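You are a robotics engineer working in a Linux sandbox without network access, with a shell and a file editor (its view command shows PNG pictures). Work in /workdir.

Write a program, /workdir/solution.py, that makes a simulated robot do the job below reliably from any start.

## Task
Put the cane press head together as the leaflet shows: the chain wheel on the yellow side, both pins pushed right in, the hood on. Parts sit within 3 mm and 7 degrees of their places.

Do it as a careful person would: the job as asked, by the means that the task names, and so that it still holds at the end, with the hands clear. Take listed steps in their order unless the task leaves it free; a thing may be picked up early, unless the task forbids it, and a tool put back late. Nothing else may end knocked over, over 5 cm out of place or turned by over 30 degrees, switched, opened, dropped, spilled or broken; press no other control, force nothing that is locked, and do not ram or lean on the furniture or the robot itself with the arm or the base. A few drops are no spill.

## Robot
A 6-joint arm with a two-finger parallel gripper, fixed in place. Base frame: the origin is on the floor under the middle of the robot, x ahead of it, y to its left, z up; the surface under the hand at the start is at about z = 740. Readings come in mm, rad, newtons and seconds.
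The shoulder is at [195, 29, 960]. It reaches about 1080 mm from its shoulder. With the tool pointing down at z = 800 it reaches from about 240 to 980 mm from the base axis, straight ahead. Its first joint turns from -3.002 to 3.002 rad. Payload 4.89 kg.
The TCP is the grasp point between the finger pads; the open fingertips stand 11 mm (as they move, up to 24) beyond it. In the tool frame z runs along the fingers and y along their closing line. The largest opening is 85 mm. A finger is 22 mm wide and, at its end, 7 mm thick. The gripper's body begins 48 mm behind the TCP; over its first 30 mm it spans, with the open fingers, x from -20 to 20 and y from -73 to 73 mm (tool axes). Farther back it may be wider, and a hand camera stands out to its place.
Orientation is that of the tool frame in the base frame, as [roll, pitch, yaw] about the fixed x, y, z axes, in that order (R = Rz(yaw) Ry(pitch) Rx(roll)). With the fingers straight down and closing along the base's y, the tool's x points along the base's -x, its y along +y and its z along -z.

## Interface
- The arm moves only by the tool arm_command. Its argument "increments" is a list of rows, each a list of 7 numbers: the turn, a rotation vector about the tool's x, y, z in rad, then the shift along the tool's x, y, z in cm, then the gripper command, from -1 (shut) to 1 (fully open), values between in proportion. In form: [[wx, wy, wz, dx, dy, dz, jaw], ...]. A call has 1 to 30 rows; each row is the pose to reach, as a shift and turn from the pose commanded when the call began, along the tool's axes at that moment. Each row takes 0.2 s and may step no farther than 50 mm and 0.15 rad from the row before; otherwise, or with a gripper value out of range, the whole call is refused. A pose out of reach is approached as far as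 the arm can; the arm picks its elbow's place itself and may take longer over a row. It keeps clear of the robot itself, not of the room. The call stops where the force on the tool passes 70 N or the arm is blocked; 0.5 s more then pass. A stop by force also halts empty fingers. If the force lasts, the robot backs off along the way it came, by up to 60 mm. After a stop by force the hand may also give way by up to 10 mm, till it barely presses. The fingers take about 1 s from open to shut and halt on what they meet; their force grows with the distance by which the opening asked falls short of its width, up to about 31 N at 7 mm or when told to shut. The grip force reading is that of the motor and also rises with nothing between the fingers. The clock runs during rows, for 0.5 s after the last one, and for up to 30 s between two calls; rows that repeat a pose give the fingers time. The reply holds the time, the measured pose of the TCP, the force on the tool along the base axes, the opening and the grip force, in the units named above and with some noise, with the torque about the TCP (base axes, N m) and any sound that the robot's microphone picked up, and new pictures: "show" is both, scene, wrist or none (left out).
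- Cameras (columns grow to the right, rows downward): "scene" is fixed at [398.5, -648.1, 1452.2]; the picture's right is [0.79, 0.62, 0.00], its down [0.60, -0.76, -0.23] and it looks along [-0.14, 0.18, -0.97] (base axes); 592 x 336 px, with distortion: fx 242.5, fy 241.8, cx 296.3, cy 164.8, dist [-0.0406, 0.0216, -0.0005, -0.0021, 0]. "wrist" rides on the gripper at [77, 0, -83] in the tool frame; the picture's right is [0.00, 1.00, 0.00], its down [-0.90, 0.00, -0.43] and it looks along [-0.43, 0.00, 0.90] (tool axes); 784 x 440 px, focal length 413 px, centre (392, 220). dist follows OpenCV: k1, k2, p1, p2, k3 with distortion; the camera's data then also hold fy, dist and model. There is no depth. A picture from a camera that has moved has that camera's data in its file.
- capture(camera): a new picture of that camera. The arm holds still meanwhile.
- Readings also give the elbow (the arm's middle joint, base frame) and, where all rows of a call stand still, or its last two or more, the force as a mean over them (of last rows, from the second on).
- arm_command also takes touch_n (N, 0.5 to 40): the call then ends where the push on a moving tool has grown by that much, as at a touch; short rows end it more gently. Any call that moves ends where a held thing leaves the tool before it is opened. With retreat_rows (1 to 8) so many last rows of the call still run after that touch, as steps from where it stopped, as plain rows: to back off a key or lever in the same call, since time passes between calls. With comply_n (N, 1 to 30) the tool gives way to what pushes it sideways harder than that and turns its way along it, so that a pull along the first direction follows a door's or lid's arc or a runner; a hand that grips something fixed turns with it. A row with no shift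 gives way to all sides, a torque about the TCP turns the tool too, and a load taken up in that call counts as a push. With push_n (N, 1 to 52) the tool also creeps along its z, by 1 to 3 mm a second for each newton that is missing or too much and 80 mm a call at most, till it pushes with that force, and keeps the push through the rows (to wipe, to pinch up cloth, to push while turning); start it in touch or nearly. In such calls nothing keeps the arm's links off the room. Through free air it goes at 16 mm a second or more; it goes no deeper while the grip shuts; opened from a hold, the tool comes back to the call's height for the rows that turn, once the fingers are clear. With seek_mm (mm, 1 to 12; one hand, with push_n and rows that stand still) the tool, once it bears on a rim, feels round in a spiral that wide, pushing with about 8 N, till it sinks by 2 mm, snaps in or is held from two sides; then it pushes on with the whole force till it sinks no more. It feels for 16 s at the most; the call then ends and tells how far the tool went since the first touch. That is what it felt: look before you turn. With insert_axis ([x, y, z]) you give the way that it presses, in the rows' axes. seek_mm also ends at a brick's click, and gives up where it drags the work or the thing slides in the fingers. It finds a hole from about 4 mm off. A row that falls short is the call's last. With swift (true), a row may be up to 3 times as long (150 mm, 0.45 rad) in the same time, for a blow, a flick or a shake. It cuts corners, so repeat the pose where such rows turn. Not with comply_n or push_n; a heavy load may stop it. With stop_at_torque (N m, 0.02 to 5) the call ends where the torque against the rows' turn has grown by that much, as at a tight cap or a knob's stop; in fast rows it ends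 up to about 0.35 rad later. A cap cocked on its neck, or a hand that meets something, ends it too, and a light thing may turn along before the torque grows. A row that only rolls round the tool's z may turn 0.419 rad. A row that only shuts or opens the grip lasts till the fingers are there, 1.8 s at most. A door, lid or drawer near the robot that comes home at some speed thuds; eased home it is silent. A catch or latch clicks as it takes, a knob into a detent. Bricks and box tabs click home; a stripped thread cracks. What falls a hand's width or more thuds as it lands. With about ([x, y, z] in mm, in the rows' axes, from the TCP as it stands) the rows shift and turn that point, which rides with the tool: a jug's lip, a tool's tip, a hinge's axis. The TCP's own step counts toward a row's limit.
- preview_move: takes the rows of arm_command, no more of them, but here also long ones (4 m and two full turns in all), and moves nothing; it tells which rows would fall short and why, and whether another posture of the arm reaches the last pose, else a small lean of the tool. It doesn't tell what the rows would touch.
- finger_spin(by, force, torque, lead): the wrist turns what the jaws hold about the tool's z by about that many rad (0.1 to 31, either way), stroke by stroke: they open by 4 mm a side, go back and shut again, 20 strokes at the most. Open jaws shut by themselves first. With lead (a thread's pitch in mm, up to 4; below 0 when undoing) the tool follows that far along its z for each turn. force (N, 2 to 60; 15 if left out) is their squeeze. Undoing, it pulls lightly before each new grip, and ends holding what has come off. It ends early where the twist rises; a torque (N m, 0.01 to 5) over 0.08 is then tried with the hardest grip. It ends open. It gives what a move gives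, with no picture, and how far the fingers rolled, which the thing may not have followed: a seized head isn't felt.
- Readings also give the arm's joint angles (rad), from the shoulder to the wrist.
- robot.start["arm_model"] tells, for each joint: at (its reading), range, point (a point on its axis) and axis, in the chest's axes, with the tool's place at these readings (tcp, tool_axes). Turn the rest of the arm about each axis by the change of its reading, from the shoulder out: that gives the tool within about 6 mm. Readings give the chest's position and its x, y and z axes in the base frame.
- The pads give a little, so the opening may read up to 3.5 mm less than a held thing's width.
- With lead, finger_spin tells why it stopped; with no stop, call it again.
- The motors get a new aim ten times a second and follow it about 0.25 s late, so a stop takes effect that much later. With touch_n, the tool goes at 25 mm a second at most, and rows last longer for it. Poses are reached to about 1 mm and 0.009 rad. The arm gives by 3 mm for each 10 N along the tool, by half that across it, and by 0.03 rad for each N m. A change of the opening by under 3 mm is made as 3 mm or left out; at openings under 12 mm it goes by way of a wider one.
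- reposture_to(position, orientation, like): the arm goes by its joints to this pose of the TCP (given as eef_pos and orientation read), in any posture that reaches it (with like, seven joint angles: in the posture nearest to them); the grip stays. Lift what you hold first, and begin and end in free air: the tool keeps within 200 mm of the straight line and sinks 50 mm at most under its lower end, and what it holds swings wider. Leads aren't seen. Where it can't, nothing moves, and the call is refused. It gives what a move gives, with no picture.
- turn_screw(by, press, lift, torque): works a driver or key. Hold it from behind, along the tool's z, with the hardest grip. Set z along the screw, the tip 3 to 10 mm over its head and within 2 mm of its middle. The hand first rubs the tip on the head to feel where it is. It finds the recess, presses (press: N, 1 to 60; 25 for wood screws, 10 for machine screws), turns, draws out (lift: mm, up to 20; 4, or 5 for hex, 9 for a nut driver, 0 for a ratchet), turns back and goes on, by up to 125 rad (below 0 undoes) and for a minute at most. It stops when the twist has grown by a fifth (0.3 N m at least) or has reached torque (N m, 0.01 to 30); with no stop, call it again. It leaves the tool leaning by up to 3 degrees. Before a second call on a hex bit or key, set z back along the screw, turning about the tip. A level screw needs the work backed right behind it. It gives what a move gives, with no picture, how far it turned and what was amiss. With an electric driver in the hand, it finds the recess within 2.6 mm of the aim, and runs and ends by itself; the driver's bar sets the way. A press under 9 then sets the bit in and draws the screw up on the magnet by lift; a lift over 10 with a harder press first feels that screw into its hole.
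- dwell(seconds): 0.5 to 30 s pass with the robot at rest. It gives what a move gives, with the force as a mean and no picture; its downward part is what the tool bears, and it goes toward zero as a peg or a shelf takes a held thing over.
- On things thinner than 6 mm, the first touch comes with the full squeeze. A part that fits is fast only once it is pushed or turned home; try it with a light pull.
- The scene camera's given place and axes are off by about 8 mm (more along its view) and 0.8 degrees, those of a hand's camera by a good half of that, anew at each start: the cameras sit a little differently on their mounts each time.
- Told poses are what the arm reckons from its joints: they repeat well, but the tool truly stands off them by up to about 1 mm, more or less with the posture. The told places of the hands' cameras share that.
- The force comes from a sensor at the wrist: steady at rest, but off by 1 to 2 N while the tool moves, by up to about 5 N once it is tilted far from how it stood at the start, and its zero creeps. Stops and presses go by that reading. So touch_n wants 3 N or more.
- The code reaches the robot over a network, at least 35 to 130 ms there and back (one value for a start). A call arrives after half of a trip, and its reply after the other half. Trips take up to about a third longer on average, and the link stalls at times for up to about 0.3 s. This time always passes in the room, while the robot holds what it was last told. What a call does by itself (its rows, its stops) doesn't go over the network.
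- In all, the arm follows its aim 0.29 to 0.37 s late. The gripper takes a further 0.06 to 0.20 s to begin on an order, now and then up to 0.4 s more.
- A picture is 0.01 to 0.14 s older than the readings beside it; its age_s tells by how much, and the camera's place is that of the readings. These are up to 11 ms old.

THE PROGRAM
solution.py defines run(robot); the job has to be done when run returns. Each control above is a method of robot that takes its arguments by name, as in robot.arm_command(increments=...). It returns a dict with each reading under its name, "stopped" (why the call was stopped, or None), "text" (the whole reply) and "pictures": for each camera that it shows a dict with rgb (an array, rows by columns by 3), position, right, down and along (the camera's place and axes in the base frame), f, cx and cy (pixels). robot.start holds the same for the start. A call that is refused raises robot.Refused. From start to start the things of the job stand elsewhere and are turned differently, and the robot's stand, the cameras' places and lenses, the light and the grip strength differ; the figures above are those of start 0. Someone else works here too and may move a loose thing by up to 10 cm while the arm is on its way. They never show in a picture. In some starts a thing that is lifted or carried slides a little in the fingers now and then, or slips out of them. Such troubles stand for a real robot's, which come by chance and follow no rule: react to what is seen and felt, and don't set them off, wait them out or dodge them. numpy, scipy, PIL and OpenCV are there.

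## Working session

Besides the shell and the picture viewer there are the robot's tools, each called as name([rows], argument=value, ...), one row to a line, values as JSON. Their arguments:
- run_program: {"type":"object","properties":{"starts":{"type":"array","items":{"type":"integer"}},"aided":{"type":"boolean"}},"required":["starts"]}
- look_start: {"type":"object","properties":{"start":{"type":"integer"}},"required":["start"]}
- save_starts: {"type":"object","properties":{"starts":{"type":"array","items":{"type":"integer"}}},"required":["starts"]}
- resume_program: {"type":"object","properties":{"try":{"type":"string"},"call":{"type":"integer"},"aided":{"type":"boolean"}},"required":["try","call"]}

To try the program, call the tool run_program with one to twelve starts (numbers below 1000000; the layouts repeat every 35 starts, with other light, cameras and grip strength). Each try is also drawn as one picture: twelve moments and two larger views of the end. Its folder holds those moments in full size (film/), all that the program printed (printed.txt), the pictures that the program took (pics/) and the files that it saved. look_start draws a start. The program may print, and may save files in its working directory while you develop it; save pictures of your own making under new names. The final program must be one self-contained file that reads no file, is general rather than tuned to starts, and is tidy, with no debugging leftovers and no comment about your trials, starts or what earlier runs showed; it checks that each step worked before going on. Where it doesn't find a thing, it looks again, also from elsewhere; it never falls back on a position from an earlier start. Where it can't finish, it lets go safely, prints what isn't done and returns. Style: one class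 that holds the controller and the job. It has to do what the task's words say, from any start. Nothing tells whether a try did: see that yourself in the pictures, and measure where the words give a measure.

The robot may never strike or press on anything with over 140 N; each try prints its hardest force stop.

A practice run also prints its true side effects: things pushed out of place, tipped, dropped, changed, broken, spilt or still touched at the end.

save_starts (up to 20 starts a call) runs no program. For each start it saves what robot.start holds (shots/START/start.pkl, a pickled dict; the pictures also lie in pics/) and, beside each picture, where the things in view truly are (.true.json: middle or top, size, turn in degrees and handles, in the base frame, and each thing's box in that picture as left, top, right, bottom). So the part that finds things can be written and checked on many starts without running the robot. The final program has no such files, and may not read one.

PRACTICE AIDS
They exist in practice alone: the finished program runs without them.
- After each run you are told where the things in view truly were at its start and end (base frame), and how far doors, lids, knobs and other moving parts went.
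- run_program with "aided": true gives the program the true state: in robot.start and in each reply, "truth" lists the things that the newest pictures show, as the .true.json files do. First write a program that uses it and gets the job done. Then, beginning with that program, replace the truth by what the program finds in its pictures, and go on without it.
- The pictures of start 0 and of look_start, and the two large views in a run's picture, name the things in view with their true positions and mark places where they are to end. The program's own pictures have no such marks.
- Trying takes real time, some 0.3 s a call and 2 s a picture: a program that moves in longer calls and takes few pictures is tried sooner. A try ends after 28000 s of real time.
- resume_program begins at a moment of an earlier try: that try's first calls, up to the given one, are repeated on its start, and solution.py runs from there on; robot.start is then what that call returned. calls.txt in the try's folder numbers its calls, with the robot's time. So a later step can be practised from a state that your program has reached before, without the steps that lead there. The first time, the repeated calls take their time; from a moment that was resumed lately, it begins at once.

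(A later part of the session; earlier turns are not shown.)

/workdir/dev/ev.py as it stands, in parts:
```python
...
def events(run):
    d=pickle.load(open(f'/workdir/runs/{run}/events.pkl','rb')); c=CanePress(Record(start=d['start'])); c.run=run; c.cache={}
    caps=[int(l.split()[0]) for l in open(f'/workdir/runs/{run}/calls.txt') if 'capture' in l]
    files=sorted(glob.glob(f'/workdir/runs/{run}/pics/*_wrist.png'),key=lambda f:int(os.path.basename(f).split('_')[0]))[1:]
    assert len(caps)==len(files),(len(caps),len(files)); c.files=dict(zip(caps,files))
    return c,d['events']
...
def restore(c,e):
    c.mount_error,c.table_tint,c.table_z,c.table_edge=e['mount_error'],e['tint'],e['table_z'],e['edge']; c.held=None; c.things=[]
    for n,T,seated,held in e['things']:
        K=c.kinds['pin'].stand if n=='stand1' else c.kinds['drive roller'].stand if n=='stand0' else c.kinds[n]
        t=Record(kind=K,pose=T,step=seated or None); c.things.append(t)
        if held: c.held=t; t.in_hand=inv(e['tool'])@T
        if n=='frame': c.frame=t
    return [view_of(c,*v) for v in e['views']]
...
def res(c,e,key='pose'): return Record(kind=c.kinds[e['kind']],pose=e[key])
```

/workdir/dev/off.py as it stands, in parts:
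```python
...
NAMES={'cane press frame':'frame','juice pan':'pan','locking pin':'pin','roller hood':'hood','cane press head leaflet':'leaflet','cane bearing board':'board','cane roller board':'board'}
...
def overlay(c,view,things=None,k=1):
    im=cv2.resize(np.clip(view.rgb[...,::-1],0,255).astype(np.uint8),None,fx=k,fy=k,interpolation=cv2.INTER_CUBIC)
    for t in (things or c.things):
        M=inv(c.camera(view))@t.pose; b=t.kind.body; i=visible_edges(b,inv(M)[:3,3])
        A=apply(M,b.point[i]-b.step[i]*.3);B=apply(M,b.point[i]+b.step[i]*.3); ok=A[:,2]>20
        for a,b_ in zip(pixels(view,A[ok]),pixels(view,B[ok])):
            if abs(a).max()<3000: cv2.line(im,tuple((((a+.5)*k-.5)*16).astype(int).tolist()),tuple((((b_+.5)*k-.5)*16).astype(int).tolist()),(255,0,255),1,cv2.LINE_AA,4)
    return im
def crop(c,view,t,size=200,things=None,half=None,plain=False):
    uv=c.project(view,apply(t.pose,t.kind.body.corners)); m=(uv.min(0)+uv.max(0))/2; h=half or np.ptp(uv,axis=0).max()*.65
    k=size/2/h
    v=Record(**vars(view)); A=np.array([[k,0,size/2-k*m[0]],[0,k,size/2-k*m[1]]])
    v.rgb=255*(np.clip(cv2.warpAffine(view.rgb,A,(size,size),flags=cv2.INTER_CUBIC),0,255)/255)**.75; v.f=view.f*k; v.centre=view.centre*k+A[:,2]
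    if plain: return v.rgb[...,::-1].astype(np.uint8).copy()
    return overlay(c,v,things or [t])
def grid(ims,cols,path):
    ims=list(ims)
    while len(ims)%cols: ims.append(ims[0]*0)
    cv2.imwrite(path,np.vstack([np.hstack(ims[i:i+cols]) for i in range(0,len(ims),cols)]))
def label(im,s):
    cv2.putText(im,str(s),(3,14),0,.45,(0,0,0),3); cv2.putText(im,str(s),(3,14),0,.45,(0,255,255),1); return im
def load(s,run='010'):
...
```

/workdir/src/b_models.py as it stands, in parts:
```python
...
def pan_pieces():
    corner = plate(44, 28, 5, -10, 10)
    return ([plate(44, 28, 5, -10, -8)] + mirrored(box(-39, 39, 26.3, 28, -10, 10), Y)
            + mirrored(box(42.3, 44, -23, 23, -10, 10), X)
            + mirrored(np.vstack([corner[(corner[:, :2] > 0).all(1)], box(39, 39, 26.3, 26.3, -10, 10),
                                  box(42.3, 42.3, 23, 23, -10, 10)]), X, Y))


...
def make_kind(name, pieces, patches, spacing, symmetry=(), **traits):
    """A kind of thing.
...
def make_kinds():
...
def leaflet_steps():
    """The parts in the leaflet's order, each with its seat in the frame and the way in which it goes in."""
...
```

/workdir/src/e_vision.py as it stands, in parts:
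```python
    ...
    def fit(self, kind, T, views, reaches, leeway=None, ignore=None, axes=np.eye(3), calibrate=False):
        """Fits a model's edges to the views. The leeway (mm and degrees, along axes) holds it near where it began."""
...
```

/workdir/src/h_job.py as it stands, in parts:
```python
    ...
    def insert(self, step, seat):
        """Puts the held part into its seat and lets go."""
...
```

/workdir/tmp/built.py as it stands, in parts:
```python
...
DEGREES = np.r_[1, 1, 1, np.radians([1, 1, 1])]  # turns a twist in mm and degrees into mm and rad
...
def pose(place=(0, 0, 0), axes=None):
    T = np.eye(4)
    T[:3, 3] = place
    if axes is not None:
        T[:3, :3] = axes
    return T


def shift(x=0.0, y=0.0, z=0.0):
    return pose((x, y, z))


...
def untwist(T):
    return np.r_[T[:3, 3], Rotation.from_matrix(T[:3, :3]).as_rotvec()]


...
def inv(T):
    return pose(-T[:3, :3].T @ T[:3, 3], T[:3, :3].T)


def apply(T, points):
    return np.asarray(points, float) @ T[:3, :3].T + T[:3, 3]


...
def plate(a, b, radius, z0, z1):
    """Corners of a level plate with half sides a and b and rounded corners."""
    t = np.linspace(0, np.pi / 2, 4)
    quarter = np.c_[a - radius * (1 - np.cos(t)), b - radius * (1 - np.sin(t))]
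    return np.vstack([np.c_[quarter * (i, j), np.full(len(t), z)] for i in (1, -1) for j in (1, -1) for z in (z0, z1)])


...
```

```bash
cd /workdir && grep -h "seat \[" runs/013_start*/trace.txt | awk '{gsub(/[][]/," "); d=sqrt($4*$4+$5*$5+$6*$6); a=sqrt($7*$7+$8*$8+$9*$9); if(d>1.7||a>2) print}' | sed -E 's/ +/ /g'; grep -c "press_home" runs/013_start*/trace.txt | tr '\n' ' '; grep -h " rest " runs/013_start*/trace.txt | sed -E 's/ +/ /g'; grep -h " direct " runs/013_start*/trace.txt | awk '$5>4' | sed -E 's/ +/ /g'
```

```text
47 117s seat 1.3 0.8 -1.1 -0.0 0.0 0.2 
256 590s seat -1.4 0.4 -1.2 0.1 0.7 -0.1 
47 112s seat -0.2 -1.6 0.9 -1.1 -1.5 -0.8 
258 584s seat -0.7 0.6 -1.2 0.2 -2.1 -0.8 
46 111s seat 1.8 -0.7 -1.0 0.4 0.2 1.3 
182 410s seat 0.5 -0.6 -0.7 2.2 -0.1 -0.3 
268 588s seat -0.8 0.4 -0.9 0.1 -2.0 -0.7 
47 114s seat -2.4 -1.0 0.1 1.2 -0.1 -0.3 
47 108s seat -2.2 0.5 -1.0 0.3 -0.0 -0.1 
303 666s seat -1.1 0.7 -1.2 -0.0 0.2 -0.2 
47 107s seat 1.5 -0.3 -1.0 -0.1 0.2 -0.3 
253 547s seat -1.0 0.0 -1.6 0.2 0.3 0.2 
runs/013_start10/trace.txt:0 runs/013_start11/trace.txt:0 runs/013_start12/trace.txt:0 runs/013_start13/trace.txt:0 runs/013_start2/trace.txt:0 runs/013_start3/trace.txt:0 runs/013_start5/trace.txt:0 runs/013_start7/trace.txt:0 192 434s rest cost 1.9 lean 7/7[-480 -40 18] up[0.00 0.00 1.00]
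110 254s rest cost 2.9 lean 36/52[480 -220 21] up[-0.00 0.00 -1.00]
51 117s rest cost 1.6 lean 8/7[-460 -40 11] up[0.00 0.00 1.00]
145 327s rest cost 4.5 lean 37/45[-460 -40 21] up[0.00 0.00 1.00]
201 447s rest None
282 597s rest cost 2.4 lean 7/7[-340 40 23] up[-1.00 0.00 0.00]
296 627s rest cost 2.4 lean 29/60[-340 40 31] up[0.00 0.00 1.00]
201 447s direct cost 7.4 lean 43/19 short 0 open 49 w 40
71 159s direct cost 6.0 lean 24/25 short 59 open 41 w 25
```

```bash
cd /workdir && for d in runs/013_start*; do echo "== $d"; sed -n '/do pan/,/do bronze/p' $d/trace.txt | grep "identify\|direct\|in hand\|seat \[\|let go\|fit pan.*moved" | awk '/fit pan/{if(!p++)print; next}1' | sed -E 's/ +/ /g; s/^[0-9]+ [0-9]+s//' | cut -c1-110; done; grep -n "refus" -i runs/013_start13/calls.txt | cut -c1-200 | head -3; sed -n '/^5[0-4][0-9] /p' runs/013_start13/trace.txt | grep -v "locate\|find_frame\|survey\|back_off\|calib" | cut -c1-140 | head -20
```

```text
== runs/013_start10
 identify pan sup 0.65 len 2462 match 0.81 merit 0.60 err[1 0 1] tilt16[-392 94 18] up[0.03 0.29 0.96]
 direct cost 1.9 lean 16/0 short 0 open 72 w 56
 fit pan sup 0.50 len 1648 err[1 1 1] tilt16 moved [-0.3 -0.2 0.0 -0.0 -0.2 -0.6]
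 in hand [0.4 0.7 0.1 0.0 -1.0 0.1] by origin [0.1 0.6 -0.1] err[1 -0 1] tilt1
 let go F [0.1 -0.9 8.0] at [0.5 0.4 22.1]
 seat [1.3 0.8 -1.1 -0.0 0.0 0.2]
== runs/013_start11
 identify pan sup 0.65 len 2401 match 0.93 merit 0.64 err[1 1 -1] tilt0[-16 -124 9] up[-0.00 0.00 1.00]
 direct cost 1.4 lean 0/0 short 0 open 72 w 56
 fit pan sup 0.59 len 1632 err[1 2 -1] tilt0 moved [-0.8 -0.3 -0.1 -0.0 -0.1 0.2]
 in hand [0.3 0.6 -0.0 0.0 -0.6 0.1] by origin [0.1 0.6 -0.2] err[1 0 0] tilt0
 let go F [-0.0 -0.2 1.7] at [-0.3 -0.2 22.4]
 seat [-0.2 -1.6 0.9 -1.1 -1.5 -0.8]
== runs/013_start12
 identify pan sup 0.64 len 2373 match 0.82 merit 0.60 err[1 -0 -0] tilt0[-408 -151 19] up[-0.01 0.00 1.00]
 direct cost 1.3 lean 0/0 short 0 open 72 w 56
 fit pan sup 0.59 len 1468 err[1 0 -0] tilt0 moved [0.3 0.3 0.0 -0.0 -0.1 -0.3]
 in hand [-0.8 0.2 -0.1 0.0 -1.2 -0.2] by origin [-1.1 0.2 -0.3] err[2 -0 -0] tilt0
 let go F [-0.4 1.6 4.9] at [0.4 0.4 22.3]
 seat [-0.8 0.3 -0.8 -0.0 -0.3 0.1]
== runs/013_start13
 identify pan sup 0.62 len 2285 match 0.79 merit 0.56 err[1 -2 -1] tilt12[-454 90 16] up[-0.03 0.25 0.97]
 direct cost 2.3 lean 14/0 short 0 open 72 w 56
 fit pan sup 0.50 len 1477 err[1 -1 -1] tilt12 moved [-0.5 -0.2 -0.0 -0.0 -0.0 -0.2]
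 in hand [-1.1 0.7 -0.3 -0.0 -1.1 -0.0] by origin [-1.6 0.7 -0.5] err[-1 -1 -0] tilt3
 let go F [-0.1 0.9 -0.1] at [0.7 -0.1 25.1]
 seat [1.8 -0.7 -1.0 0.4 0.2 1.3]
== runs/013_start2
 identify pan sup 0.51 len 2501 match 0.89 merit 0.52 err[-0 3 -2] tilt0[-402 -127 17] up[-0.01 -0.02 1.00]
 direct cost 1.7 lean 1/0 short 0 open 72 w 56
 fit pan sup 0.44 len 1550 err[1 2 -2] tilt0 moved [-0.8 0.9 0.1 0.0 0.1 0.1]
 in hand [-1.7 0.9 -0.1 0.0 -1.4 -0.2] by origin [-2.1 0.9 -0.4] err[3 1 -2] tilt1
 let go F [-0.1 -1.2 4.6] at [0.3 -0.1 21.9]
 seat [-2.4 -1.0 0.1 1.2 -0.1 -0.3]
== runs/013_start3
 identify pan sup 0.64 len 2556 match 0.84 merit 0.62 err[-1 1 0] tilt9[-431 -75 14] up[-0.02 -0.16 0.99]
 direct cost 1.6 lean 9/0 short 0 open 72 w 56
 fit pan sup 0.59 len 1612 err[-1 1 0] tilt9 moved [0.3 0.0 -0.0 0.0 0.1 -0.4]
 in hand [1.5 0.5 0.2 0.0 -2.0 0.2] by origin [0.8 0.5 -0.2] err[0 -0 0] tilt1
 let go F [-1.3 -1.0 7.9] at [-0.5 -0.4 23.1]
 seat [-2.2 0.5 -1.0 0.3 -0.0 -0.1]
== runs/013_start5
 identify pan sup 0.59 len 2338 match 0.84 merit 0.57 err[0 -1 -1] tilt0[-256 16 19] up[0.00 0.01 1.00]
 direct cost 1.2 lean 0/0 short 0 open 72 w 56
 fit pan sup 0.46 len 1567 err[0 -0 -1] tilt0 moved [0.1 -0.4 -0.0 0.0 0.1 0.4]
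 in hand [-0.5 0.3 0.5 -0.0 -2.0 0.1] by origin [-1.1 0.3 0.1] err[-1 -0 -1] tilt0
 let go F [1.2 -0.7 5.7] at [0.1 0.3 22.8]
 seat [1.5 -0.3 -1.0 -0.1 0.2 -0.3]
== runs/013_start7
 identify pan sup 0.62 len 2427 match 0.84 merit 0.59 err[0 -0 0] tilt0[-416 -151 19] up[-0.01 -0.02 1.00]
 direct cost 1.6 lean 1/0 short 0 open 72 w 56
 fit pan sup 0.47 len 1551 err[-0 -1 0] tilt0 moved [-0.3 0.2 -0.1 -0.0 -0.1 0.2]
 in hand [-1.5 -0.5 -0.0 0.0 -0.3 -0.2] by origin [-1.6 -0.5 -0.1] err[1 -0 3] tilt3
 let go F [0.8 1.8 5.1] at [0.2 0.6 23.8]
 seat [-1.0 0.8 -1.0 0.2 -0.0 -0.3]
503 1068s     fit frame sup 0.28 len 8920 err[-1 -2 -1] tilt0 moved [-0.3 -0.2 -0.7 -0.0 -0.0 -0.3]
524 1111s     fit frame sup 0.27 len 8893 err[-1 -2 -1] tilt0 moved [-0.4 -0.2 -0.8 -0.0 -0.0 -0.2]
545 1156s     fit frame sup 0.28 len 8897 err[-1 -2 -1] tilt0 moved [-0.2 -0.1 -1.5 -0.0 -0.0 -0.3]
```

```bash
cd /workdir && cat > tmp/n7.py <<'EOF'
import sys; sys.path.insert(0,'/workdir/dev')
from ev import *
ims=[]
for s in (2,10):
    c,E=events(f'013_start{s}'); done=set()
    for e in E:
        if e['kind']=='pan' and e['where'] in('measure_grip','pick') and e['where'] not in done and e['tag']=='fit':
            done.add(e['where']); V=restore(c,e); t=res(c,e)
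            ims.append(crop(c,V[0],t,460,half=150 if e['where']=='pick' else 190)); 
            if e['where']!='pick': ims.append(crop(c,V[0],t,460,half=190,plain=True))
grid(ims,3,'tmp/o.png')
EOF
export OMP_NUM_THREADS=1 OPENBLAS_NUM_THREADS=1; python tmp/n7.py; grep -h -A8 '"juice pan"' shots/0/pics/*scene*.true.json | tr -d ' \n' | cut -c1-300
```

```text
{"time_s":0.0,"things":[{"name":"canepressframe","centre":[388.0,-555.0,823.0],"size":[200.0,124.0,166.0],"yaw":-130.0,"tilt":0,"foot_top_z":[740.0,906.0],"box":[276,164,352,218]},{"name":"bronzebearing","centre":[217.0,-450.0,751.0],"size":[26.0,34.0,22.0],"yaw":-66.0,"tilt":0,"foot_top_z":[740.0,7
```

View /workdir/tmp/o.png

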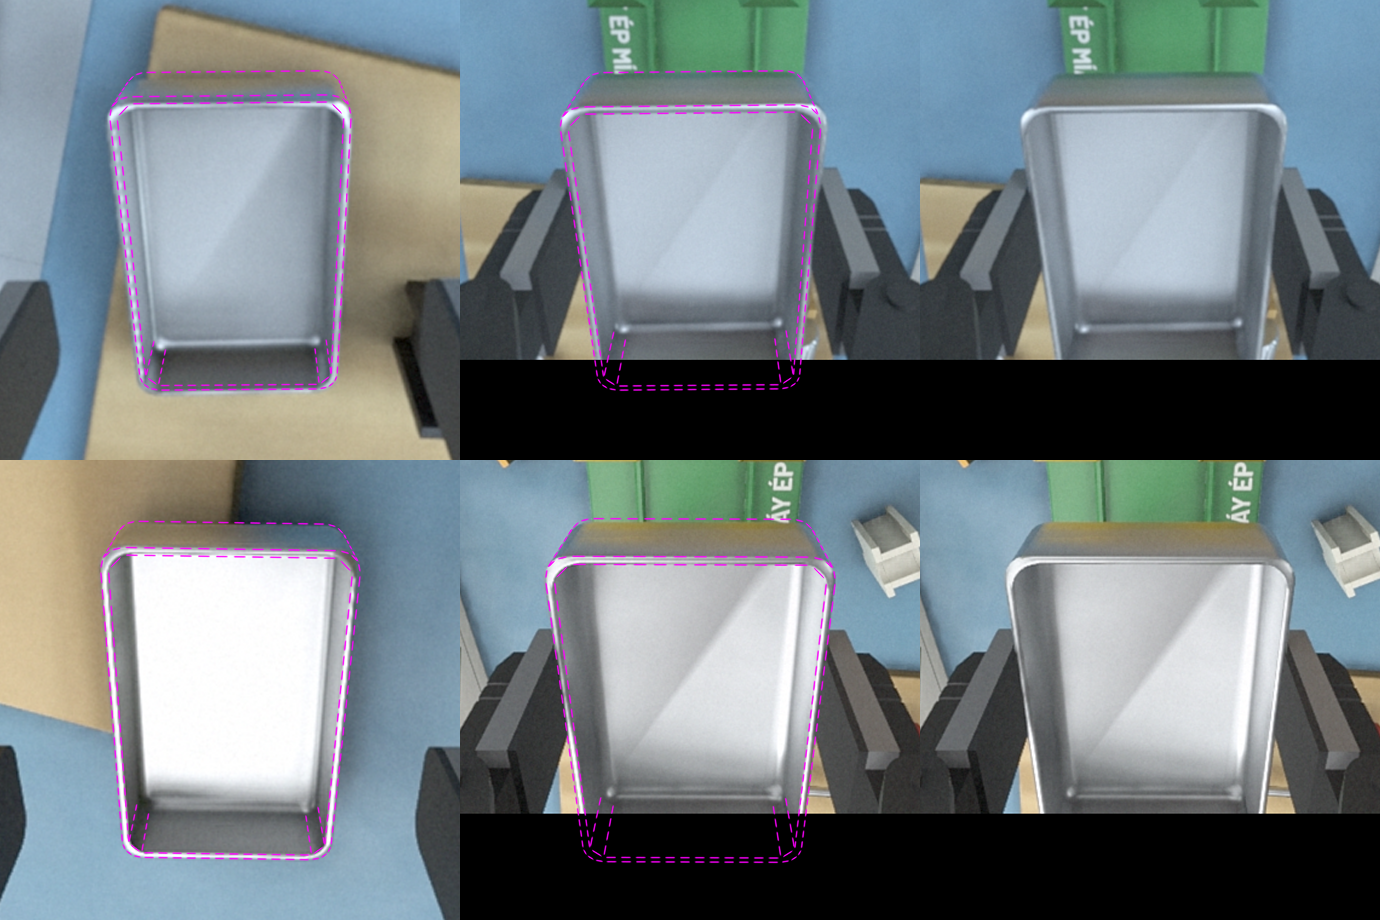

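```bash
cd /workdir && python - <<'EOF'
import json,glob
print({str(t['size']) for f in glob.glob('shots/*/pics/*.true.json') for t in json.load(open(f))['things'] if t['name']=='juice pan' and t['tilt']==0})
EOF
cat > tmp/n8.py <<'EOF'
import sys; sys.path.insert(0,'/workdir/dev')
from ev import *
D=[]
for f in sorted(glob.glob('runs/01[23]_*/events.pkl')):
    c,E=events(f.split('/')[-2]); g=lambda w,tag='fit':next((e for e in E if e['kind']=='pan' and e['where']==w and e['tag']==tag),None)
    a,b,h=g('inspect','identify'),g('pick'),g('measure_grip'); s=next((e for e in E if e['kind']=='pan' and e['tag']=='fit' and e['where'] in('track_frame',)),None)
    if not(a and b and h and s) or b['support']<.3: continue
    D.append((c,a,b,h,s))
def model(a=44,b=28,t=2,r=5,top=10,low=-10,cb=1.5,bead=1,ci=0):
    out=lambda d,z:plate(a-d,b-d,max(r-d,.5),z,z)[::2]
    ang=np.linspace(0,np.pi,7)
    prof=[(t/2*(1-np.cos(x)),top-t/2*(1-np.sin(x))) for x in ang] if bead else [(0,top),(t,top)]
    prof+=[(0,low+max(cb,2)),(t,low+max(cb,2))]
    o=np.argsort(np.arctan2(out(0,0)[:,1],out(0,0)[:,0]))
    rings=np.array([out(d,z)[o] for d,z in prof])
    floor=np.vstack([out(cb*(1-np.sin(x)),low+cb*(1-np.cos(x))) for x in ang[:4]]+[out(0,low+max(cb,2))])
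    return [floor]+[np.vstack([rings[:,k-1],rings[:,k]]) for k in range(16)]
def jig(c,K,T,V,re,lee,ig,axes=np.eye(3)):
    f=c.fit(K,T,V,re,lee,ig,axes)
    for d in (X,-X,Y,-Y):
        g=c.fit(K,f.pose@pose(1.8*d),V,(2,2,1.5),lee,ig,axes)
        if g.score>f.score: f=g
    return f
def test(pieces,full=False,J=False):
    K=make_kind('pan',pieces,[],4); R=[]
    for c,a,b,h,s in D:
        ft=(lambda *x:jig(c,*x)) if J else (lambda *x:c.fit(K,*x[1:]))
        V=restore(c,a)+restore(c,b); ig=[t for t in c.things if t.kind.name=='pan'][0]
        f=ft(K,a['pose'],V,(3,2,2,1.5),None,ig)
        # in-hand pose expected from the joint fit
        exp=h['start']@inv(b['pose'])@f.pose
        V=restore(c,h); g=c.fit(K,exp,V,(6,4,3,2,1.5),(1,.5,.5,.3,1,.3),c.held,h['tool'][:3,:3])
        dh=untwist(inv(h['tool'])@g.pose@inv(exp)@h['tool'])/DEGREES; dh[:3]=h['tool'][:3,:3].T@(g.pose-exp)[:3,3]
        V=restore(c,s); k=ft(K,s['start'],V,(6,4,3,2,1.5),(2,2,3,3,3,3),None)
        tr=lambda e,P:P[:3,3]-[t for t in e['truth'] if t['name']=='juice pan'][0]['centre']
        R.append(np.r_[f.support,g.support,k.support,dh[[0,2,4]],untwist(inv(s['start'])@k.pose)[:3],tr(a,f.pose)[2],f.score/1000,g.score/1000,k.score/1000])
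    return np.array(R)
np.set_printoptions(linewidth=200,precision=2,suppress=True)
if __name__=='__main__':
  print(len(D),'sup3 | hand x z pitch | seat xyz | z err | scores')
  for name,p,J in [('old',pan_pieces(),0),('old jig',pan_pieces(),1),('flat',model(bead=0),1),('bead',model(),0),('bead jig',model(),1)]:
    R=test(p,J=J); print('%-9s'%name,R.mean(0),'\n          ',R.std(0))
EOF
export OMP_NUM_THREADS=1 OPENBLAS_NUM_THREADS=1; time python tmp/n8.py
```

```text
{'[88.0, 56.0, 20.0]'}
16 sup3 | hand x z pitch | seat xyz | z err | scores
old       [ 0.54  0.51  0.56 -0.42 -0.1  -0.65  0.21  0.15 -0.69 -0.49  1.35  0.4   0.5 ] 
           [0.07 0.11 0.08 0.47 0.23 0.65 1.3  0.78 0.54 1.09 0.3  0.15 0.12]
old jig   [ 0.54  0.52  0.58 -0.39 -0.1  -0.7   0.23  0.2  -0.7  -0.4   1.37  0.42  0.52] 
           [0.06 0.1  0.07 0.49 0.23 0.71 1.73 0.75 0.61 0.9  0.26 0.13 0.1 ]Traceback (most recent call last):
  File "/workdir/tmp/n8.py", line 42, in <module>
    R=test(p,J=J); print('%-9s'%name,R.mean(0),'\n          ',R.std(0))
  File "/workdir/tmp/n8.py", line 25, in test
    K=make_kind('pan',pieces,[],4); R=[]
  File "/workdir/tmp/built.py", line 348, in make_kind
    body = solid(pieces, spacing)
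  File "/workdir/tmp/built.py", line 142, in solid
    hulls = [ConvexHull(p) for p in pieces]
             ~~~~~~~~~~^^^
  File "scipy/spatial/_qhull.pyx", line 2492, in scipy.spatial._qhull.ConvexHull.__init__
  File "scipy/spatial/_qhull.pyx", line 356, in scipy.spatial._qhull._Qhull.__init__
scipy.spatial._qhull.QhullError: QH6154 Qhull precision error: Initial simplex is flat (facet 1 is coplanar with the interior point)

While executing:  | qhull i Qt
Options selected for Qhull 2020.2.r 2020/08/31:
  run-id 199059197  incidence  Qtriangulate  _pre-merge  _zero-centrum
  _max-width 18  Error-roundoff 6.1e-14  _one-merge 4.3e-13
  _near-inside 2.1e-12  Visible-distance 1.2e-13  U-max-coplanar 1.2e-13
  Width-outside 2.4e-13  _wide-facet 7.3e-13  _maxoutside 4.9e-13

The input to qhull appears to be less than 3 dimensional, or a
computation has overflowed.

Qhull could not construct a clearly convex simplex from points:
- p3(v4):   -42   -23    -8
- p2(v3):   -44   -23    -8
- p1(v2):   -42   -23    10
- p0(v1):   -44   -23    10

The center point is coplanar with a facet, or a vertex is coplanar
with a neighboring facet.  The maximum round off error for
computing distances is 6.1e-14.  The center point, facets and distances
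to the center point are as follows:

center point      -43      -23        1

facet p2 p1 p0 distance=    0
facet p3 p1 p0 distance=    0
facet p3 p2 p0 distance=    0
facet p3 p2 p1 distance=    0

These points either have a maximum or minimum x-coordinate, or
they maximize the determinant for k coordinates.  Trial points
are first selected from points that maximize a coordinate.

The min and max coordinates for each dimension are:
  0:       -44  -2.225e-308  difference=   44
  1:       -23  -2.225e-308  difference=   23
  2:        -8        10  difference=   18

If the input should be full dimensional, you have several options that
may determine an initial simplex:
  - use 'QJ'  to joggle the input and make it full dimensional
  - use 'QbB' to scale the points to the unit cube
  - use 'QR0' to randomly rotate the input for different maximum points
  - use 'Qs'  to search all points for the initial simplex
  - use 'En'  to specify a maximum roundoff error less than 6.1e-14.
  - trace execution with 'T3' to see the determinant for each point.

If the input is lower dimensional:
  - use 'QJ' to joggle the input and make it full dimensional
  - use 'Qbk:0Bk:0' to delete coordinate k from the input.  You should
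    pick the coordinate with the least range.  The hull will have the
    correct topology.
  - determine the flat containing the points, rotate the points
    into a coordinate plane, and delete the other coordinates.
  - add one or more points to make the input full dimensional.


real	0m21.806s
user	0m18.809s
sys	0m2.823s
```

```bash
cd /workdir && sed -i 's/out=lambda d,z:plate(a-d,b-d,max(r-d,.5),z,z)\[::2\]/out=lambda d,z:plate(a-d,b-d,max(r-d,.5),z,z).reshape(4,2,4,3)[:,0].reshape(-1,3)/' tmp/n8.py; sed -i "s/for name,p,J in \[.*/for name,p,J in [('flat',model(bead=0),1),('bead',model(),0),('bead jig',model(),1),('bead cb3',model(cb=3),1),('bead t1.5',model(t=1.5),1),('bead r6',model(r=6),1)]:/" tmp/n8.py; export OMP_NUM_THREADS=1 OPENBLAS_NUM_THREADS=1; time python tmp/n8.py 2>&1 | tail -14
```

```text
16 sup3 | hand x z pitch | seat xyz | z err | scores
flat      [ 0.5   0.47  0.62 -0.32  0.26 -0.18  0.45  0.42 -0.71 -0.18  1.4   0.45  0.64] 
           [0.05 0.07 0.05 0.59 0.41 0.61 1.57 0.58 0.31 1.02 0.23 0.12 0.08]
bead      [ 0.53  0.57  0.6  -0.34  0.43 -0.42  0.24 -0.64 -0.1  -0.2   1.01  0.42  0.4 ] 
           [0.07 0.12 0.05 0.46 0.49 0.71 1.2  0.72 0.68 1.33 0.22 0.14 0.07]
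bead jig  [ 0.54  0.56  0.64 -0.32  0.43 -0.3   0.18 -1.59 -0.1  -0.13  1.02  0.4   0.43] 
           [0.07 0.12 0.05 0.46 0.47 0.73 1.41 0.48 0.71 1.27 0.21 0.15 0.06]
bead cb3  [ 0.56  0.57  0.66 -0.29  0.22 -0.3   0.93 -1.16 -0.48 -0.36  1.01  0.41  0.44] 
           [0.05 0.11 0.05 0.54 0.37 0.53 1.69 0.52 0.97 1.29 0.15 0.12 0.06]
bead t1.5 [ 0.52  0.53  0.63 -0.26  0.34 -0.35  0.57 -0.84 -0.18 -0.22  0.98  0.37  0.43] 
           [0.05 0.11 0.03 0.62 0.44 0.69 1.49 0.79 1.16 0.9  0.16 0.12 0.04]
bead r6   [ 0.55  0.55  0.65 -0.32  0.34 -0.32  0.38 -1.52 -0.22 -0.08  1.05  0.39  0.44] 
           [0.07 0.1  0.04 0.42 0.39 0.6  1.44 0.44 0.72 1.31 0.2  0.12 0.05]
real	0m32.069s
user	0m28.697s
sys	0m3.356s
```

```bash
cd /workdir && cat > dev/final.py <<'EOF'
# true final offsets of the parts from their seats, in the frame's axes (from the last truth in which each shows)
import sys; sys.path.insert(0,'/workdir/dev')
from ev import *
def finals(E):
    fr=[t for e in E for t in e['truth'] or [] if t['name']=='cane press frame'][-1]
    Fe=[T for n,T,*_ in E[-1]['things'] if n=='frame'][0]; F=pose(np.array(fr['centre'])-83*Z,Fe[:3,:3]); out=[]
    for st in leaflet_steps():
        K=KINDS[st.name]; want=apply(st.seat,(K.body.low+K.body.high)/2); best=None
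        for e in E:
            for t in e['truth'] or []:
                if NAMES.get(t['name'],t['name'])==st.name:
                    d=apply(inv(F),t['centre'])-want
                    if np.linalg.norm(d)<12: best=d
        out.append(best if best is not None else np.full(3,np.nan))
    return np.array(out)
KINDS=make_kinds()
if __name__=='__main__':
    np.set_printoptions(linewidth=200,precision=1,suppress=True); A=[];N=[]
    for p in sys.argv[1:]:
        for f in sorted(glob.glob(f'/workdir/runs/{p}/events.pkl')):
            A.append(finals(pickle.load(open(f,'rb'))['events'])); N.append(f.split('/')[-2][-7:])
    A=np.array(A)
    for k,st in enumerate(leaflet_steps()): print('%-15s'%st.name,'mean',np.nanmean(A[:,k],0),'std',np.nanstd(A[:,k],0),'max',np.nanmax(np.linalg.norm(A[:,k],axis=1)).round(1))
    print('pan x',A[:,0,0])
EOF
export OMP_NUM_THREADS=1 OPENBLAS_NUM_THREADS=1; python dev/final.py '01[23]*' 2>&1 | grep -v Warn; cat > tmp/n9.py <<'EOF'
exec(open('tmp/n8.py').read().split("if __name__")[0])
from final import finals
tx=np.array([finals(events(c.run)[1])[0] for c,*_ in D]); print('true x ',tx[:,0].round(1))
for name,p,J in [('old',pan_pieces(),0),('old jig',pan_pieces(),1),('flat',model(bead=0),1),('bead',model(),0),('bead jig',model(),1)]:
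    R=test(p,J=J); print('%-8s'%name,(R[:,6]-tx[:,0]).round(1),(R[:,6:9]-tx).std(0))
EOF
python tmp/n9.py
```

```text
Traceback (most recent call last):
  File "/workdir/dev/final.py", line 21, in <module>
    A.append(finals(pickle.load(open(f,'rb'))['events'])); N.append(f.split('/')[-2][-7:])
             ~~~~~~^^^^^^^^^^^^^^^^^^^^^^^^^^^^^^^^^^^^^
  File "/workdir/dev/final.py", line 6, in finals
    Fe=[T for n,T,*_ in E[-1]['things'] if n=='frame'][0]; F=pose(np.array(fr['centre'])-83*Z,Fe[:3,:3]); out=[]
       ~~~~~~~~~~~~~~~~~~~~~~~~~~~~~~~~~~~~~~~~~~~~~~~^^^
IndexError: list index out of rangeTraceback (most recent call last):
  File "/workdir/tmp/n9.py", line 3, in <module>
    tx=np.array([finals(events(c.run)[1])[0] for c,*_ in D]); print('true x ',tx[:,0].round(1))
                 ~~~~~~^^^^^^^^^^^^^^^^^^
  File "/workdir/dev/final.py", line 6, in finals
    Fe=[T for n,T,*_ in E[-1]['things'] if n=='frame'][0]; F=pose(np.array(fr['centre'])-83*Z,Fe[:3,:3]); out=[]
       ~~~~~~~~~~~~~~~~~~~~~~~~~~~~~~~~~~~~~~~~~~~~~~~^^^
IndexError: list index out of range
```

```bash
cd /workdir && sed -i "s/Fe=\[T for n,T,\*_ in E\[-1\]\['things'\] if n=='frame'\]\[0\]/Fe=[T for e in E if e['where']=='track_frame' for n,T,*_ in e['things'] if n=='frame'][0]/" dev/final.py; export OMP_NUM_THREADS=1 OPENBLAS_NUM_THREADS=1; python dev/final.py '01[23]*' 2>&1 | grep -v Warn;python tmp/n9.py
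```

```text
pan             mean [0.4 0.1 0. ] std [1.7 0.6 0. ] max 3.6
bronze bearing  mean [-0.1 -0.1  0. ] std [0.7 0.3 0. ] max 1.2
bronze bearing  mean [-0.  -0.1 -0. ] std [0.5 0.7 0. ] max 1.2
drive roller    mean [ 0.2  0.1 -0.5] std [0.5 0.5 0. ] max 1.3
nylon bearing   mean [-0.  -0.1  0. ] std [0.3 0.5 0. ] max 1.0
nylon bearing   mean [-0.4 -0.3 -0. ] std [0.5 0.7 0. ] max 1.6
plain roller    mean [-0.2  0.1 -0.5] std [0.8 0.4 0. ] max 1.5
cap bearing     mean [ 0.1 -0.3  0. ] std [0.7 0.4 0. ] max 1.2
cap bearing     mean [ 0. -0. -0.] std [0.7 0.4 0. ] max 1.2
pin             mean [-0.1 -1.3 -0.8] std [0.7 0.4 0. ] max 2.6
pin             mean [-0.  -1.1 -0.8] std [0.7 0.3 0. ] max 2.0
hood            mean [ 0.1 -0.5  0. ] std [0.4 0.5 0. ] max 1.4
pan x [ 1.9  3.5  1.   1.4  1.4 -0.6  0.8  0.7  1.4 -1.  -0.8  1.4 -3.  -2.   2.2 -1.4]
true x  [ 1.9  3.5  1.   1.4  1.4 -0.6  0.8  0.7  1.4 -1.  -0.8  1.4 -3.  -2.   2.2 -1.4]
old      [-0.6 -2.3 -0.6 -0.2 -0.6 -0.6 -0.2  0.2 -0.1  0.8 -0.   0.4  0.6 -0.2 -0.6  0.4] [0.69 0.74 0.54]
old jig  [-0.6 -0.4 -0.6 -0.2 -0.6 -0.6 -0.2  0.2 -0.1  0.8 -0.   0.6 -1.2 -0.2 -0.6  0.4] [0.5  0.71 0.61]
flat     [ 1.  -0.4 -0.4 -0.1 -0.6 -0.5 -0.1  0.2 -0.1 -0.   0.1  0.6  0.8  0.  -0.8  0.5] [0.49 0.48 0.31]
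bead     [-0.8 -2.  -0.3 -0.2 -0.8 -0.6 -0.8  0.1 -0.8  1.1  1.4  0.3  0.6 -0.  -0.9  0.5] [0.82 0.79 0.68]
bead jig [ 1.2 -4.7 -0.2 -0.2 -0.6 -0.6 -2.1  0.1 -0.7  1.2  1.6  0.3  0.8  0.1 -0.8  0.5] [1.45 0.59 0.71]
```

View /workdir/start0/pics/000_scene.png

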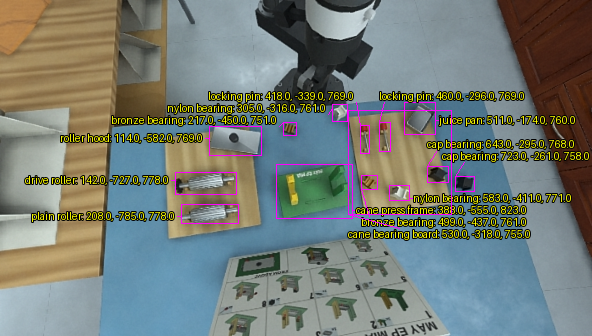

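```bash
cd /workdir && python - <<'EOF'
import json,glob
d=json.load(open(glob.glob('shots/0/pics/*scene*.true.json')[0])); print(d.keys()); print([ (t['name'],t['size']) for t in d['things'] if 'pin' in t['name']][:1], {k for t in d['things'] for k in t})
EOF
cat > tmp/n10.py <<'EOF'
import sys; sys.path.insert(0,'/workdir/dev')
from ev import *
ims=[]
for s in (2,10):
    c,E=events(f'013_start{s}')
    e=[e for e in E if e['kind']=='pin' and e['where']=='track_frame' and e['tag']=='fit'][0]
    for v in restore(c,e):
        t=Record(kind=c.kinds['pin'],pose=e['start']); h=Record(kind=Record(body=Record(corners=t.kind.body.pieces[0])),pose=t.pose@shift(5))
        ims.append(crop(c,v,h,350,[t,c.frame],half=45))
grid(ims,4,'tmp/o.png')
EOF
export OMP_NUM_THREADS=1 OPENBLAS_NUM_THREADS=1; python tmp/n10.py
```

```text
dict_keys(['time_s', 'things'])
[('locking pin', [20.0, 20.0, 86.0])] {'tilt', 'name', 'yaw', 'foot_top_z', 'size', 'box', 'centre'}
```

View /workdir/tmp/o.png

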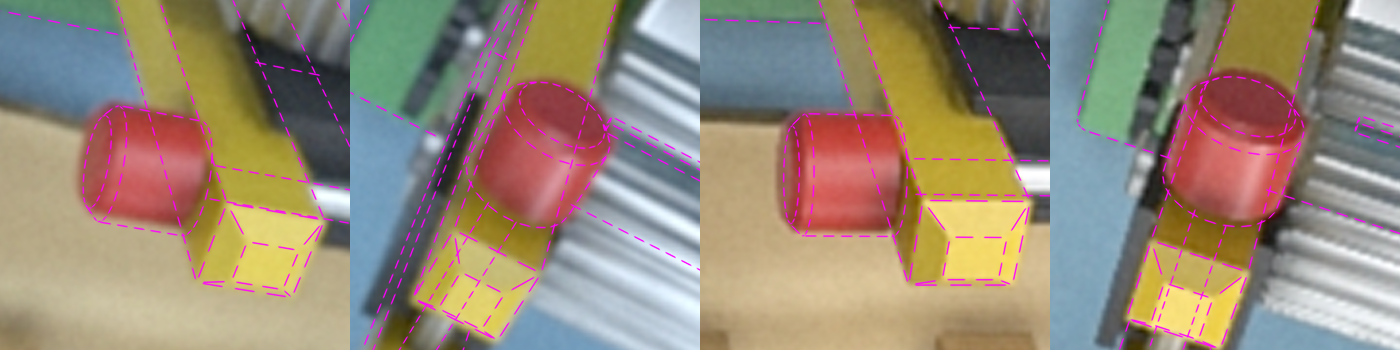

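```bash
cd /workdir && cat > tmp/n11.py <<'EOF'
exec(open('tmp/n8.py').read().split("if __name__")[0])
from final import finals
tx=np.array([finals(events(c.run)[1])[0] for c,*_ in D])[:,0]
def chain(pieces):
    K=make_kind('pan',pieces,[],4); R=[]
    for c,a,b,h,s in D:
        Va=restore(c,a); ig=[t for t in c.things if t.kind.name=='pan'][0]
        f0=jig(c,K,a['pose'],Va,(3,2,2,1.5),None,ig)
        Vb=restore(c,b); ig=[t for t in c.things if t.kind.name=='pan'][0]
        f1=jig(c,K,f0.pose,Vb,(8,5,3,2,1.5),(3,3,.15,.2,.2,3),ig)
        f2=jig(c,K,f0.pose,Va+Vb,(3,2,2,1.5),None,ig)
        V=restore(c,h); Fx=c.frame.pose[:3,0]; row=[]
        carry=lambda P:h['start']@inv(b['pose'])@P
        P=[h['pose'],h['start'],carry(a['pose']),carry(f0.pose),carry(f1.pose),carry(f2.pose)]
        P+=[c.fit(K,carry(f1.pose),V,re,(1,.5,.5,.3,1,.3),c.held,h['tool'][:3,:3]).pose for re in((9,6,4,3,2,1.5),(4,3,2,1.5))]
        R.append([(Q-h['pose'])[:3,3]@Fx for Q in P])
    return tx[:,None]-np.array(R)
np.set_printoptions(linewidth=200,precision=1,suppress=True)
print('as run | old pick | old inspect | new inspect | new pick | joint | +hand | +hand short')
for name,p in [('old',pan_pieces()),('flat',model(bead=0)),('flat t1.6',model(bead=0,t=1.6)),('flat cb2.5',model(bead=0,cb=2.5)),('flat top9.5',model(bead=0,top=9.5))]:
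    R=chain(p); print('%-11s'%name,np.sqrt((R**2).mean(0)),np.abs(R).max(0))
    if name=='flat': print(R.T)
EOF
export OMP_NUM_THREADS=1 OPENBLAS_NUM_THREADS=1; python tmp/n11.py
```

```text
as run | old pick | old inspect | new inspect | new pick | joint | +hand | +hand short
old         [1.7 1.4 1.1 1.2 1.5 1.2 1.7 1.8] [3.5 2.8 2.5 2.5 2.8 2.6 3.6 3.6]
flat        [1.7 1.4 1.1 1.1 1.4 1.1 1.6 1.4] [3.5 2.8 2.5 2.5 2.7 2.5 3.6 3.1]
[[ 1.9  3.5  1.   1.4  1.4 -0.6  0.8  0.7  1.4 -1.  -0.8  1.4 -3.  -2.   2.2 -1.4]
 [ 2.2  2.8  0.7  0.4  1.4  1.5  0.3  0.5  1.5 -1.1  0.3 -0.1 -0.9 -2.8  1.1  0.2]
 [ 1.9  1.4  0.4  0.3  1.   1.6 -0.1  0.5  1.1 -0.3  0.7 -0.7 -0.1 -2.5  0.9  0.5]
 [ 2.   1.2  0.4  0.5  0.9  1.5  0.1  0.3  1.  -0.3  0.7 -0.9  0.1 -2.5  1.2  0.3]
 [ 1.7  2.7  0.6 -1.4  1.4  1.1  0.4  0.4  1.3 -1.1  0.3 -0.7 -1.7 -2.7  1.1  0.2]
 [ 2.   1.3  0.4  0.5  0.9  1.6  0.1  0.5  1.  -0.3  0.7 -0.8 -1.  -2.5  1.1  0.3]
 [ 1.4  3.6  1.4 -0.4  1.2  0.3  1.2  0.1  1.8 -1.7 -0.2  0.4 -1.5 -3.2  0.9 -0.5]
 [ 1.2  3.1  0.9 -1.3  1.3  1.2  0.4 -0.1  1.3 -1.4 -0.   0.2 -0.9 -2.8  1.2 -0. ]]
flat t1.6   [1.7 1.4 1.1 1.2 1.5 1.3 1.6 1.7] [3.5 2.8 2.5 2.7 3.  2.7 3.4 3.5]
flat cb2.5  [1.7 1.4 1.1 1.  1.2 1.1 1.2 1.3] [3.5 2.8 2.5 2.4 2.6 2.3 2.7 2.8]
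flat top9.5 [1.7 1.4 1.1 1.1 1.4 1.1 1.5 1.4] [3.5 2.8 2.5 2.4 2.8 2.3 3.5 3.1]
```

```bash
cd /workdir && for k in "229 512s" "203 464s" "133 297s" "115 260s" "164 380s"; do f=$(grep -l "^$k.*in hand" runs/013_*/trace.txt); echo "== $f"; grep -B30 "^$k.*in hand" $f | grep "direct" | tail -1| sed -E 's/ +/ /g'; grep "^$k" $f | grep -v "frame\|measure" | sed -E 's/ +/ /g; s/^[0-9]+ [0-9]+s//' | cut -c1-100 | awk '/fit/{printf "%s%s ", (n++?"":$2" "), ($3=="sup"?$4:$5); next}{print}'; done
```

```text
== runs/013_start3/trace.txt
221 494s direct cost 1.6 lean 6/7 short 0 open 41 w 25
cap 0.65 0.41 0.37 0.35 0.30 0.29 0.69 0.28 0.61 0.23 0.31 0.20 0.21 0.22 0.24  in hand [-2.6 1.1 -0.0 0.1 -0.8 0.1] by origin [-3.0 1.1 -0.0] err[-1 2 -0] tilt1
== runs/013_start2/trace.txt
194 445s direct cost 0.4 lean 0/0 short 0 open 56 w 40
plain 0.42 0.52 0.47 0.45 0.46 0.30 0.21 0.28 0.40 0.31 0.40 0.24 0.30 0.27 0.32  in hand [0.0 1.0 2.8 -0.0 -0.9 0.2] by origin [-0.2 1.0 2.8] err[1 1 1] tilt90
== runs/013_start3/trace.txt
125 282s direct cost 1.9 lean 7/7 short 17 open 41 w 25
nylon 0.47 0.75  in hand [1.6 0.9 3.0 -0.0 -2.8 0.1] by origin [-0.0 0.9 3.0] err[-1 1 0] tilt3
== runs/013_start7/trace.txt
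107 243s direct cost 3.0 lean 0/0 short 55 open 41 w 25
bronze 0.48 0.74  in hand [0.8 -0.7 2.8 -0.1 -1.6 0.0] by origin [0.1 -0.7 2.8] err[1 1 -0] tilt2
== runs/013_start11/trace.txt
155 360s direct cost 0.4 lean 0/0 short 0 open 56 w 40
plain 0.44 0.43 0.45 0.24 0.34 0.29 0.24 0.36 0.35 0.28 0.38 0.19 0.20 0.26 0.18  in hand [-0.8 0.3 0.5 0.0 -3.4 -0.4] by origin [-1.5 0.3 0.5] err[1 1 -1] tilt90
```

```bash
cd /workdir && cat > tmp/n12.py <<'EOF'
import sys; sys.path.insert(0,'/workdir/dev')
from ev import *
ims=[]
for s,call,k in ((11,164,0),(2,203,1),(12,None,0)):
    c,E=events(f'013_start{s}')
    e=[e for e in E if e['kind']=='plain roller' and e['where']=='measure_grip' and (call is None or e['call']==call)][k]
    V=restore(c,e); t=res(c,e); v=V[0]
    im=overlay(c,v,[t],2)[:,560:1010]; ims.append(label(im.copy(),'%.2f'%e['support']))
grid(ims,3,'tmp/o.png')
EOF
export OMP_NUM_THREADS=1 OPENBLAS_NUM_THREADS=1; python tmp/n12.py
```

```text
(no output)
```

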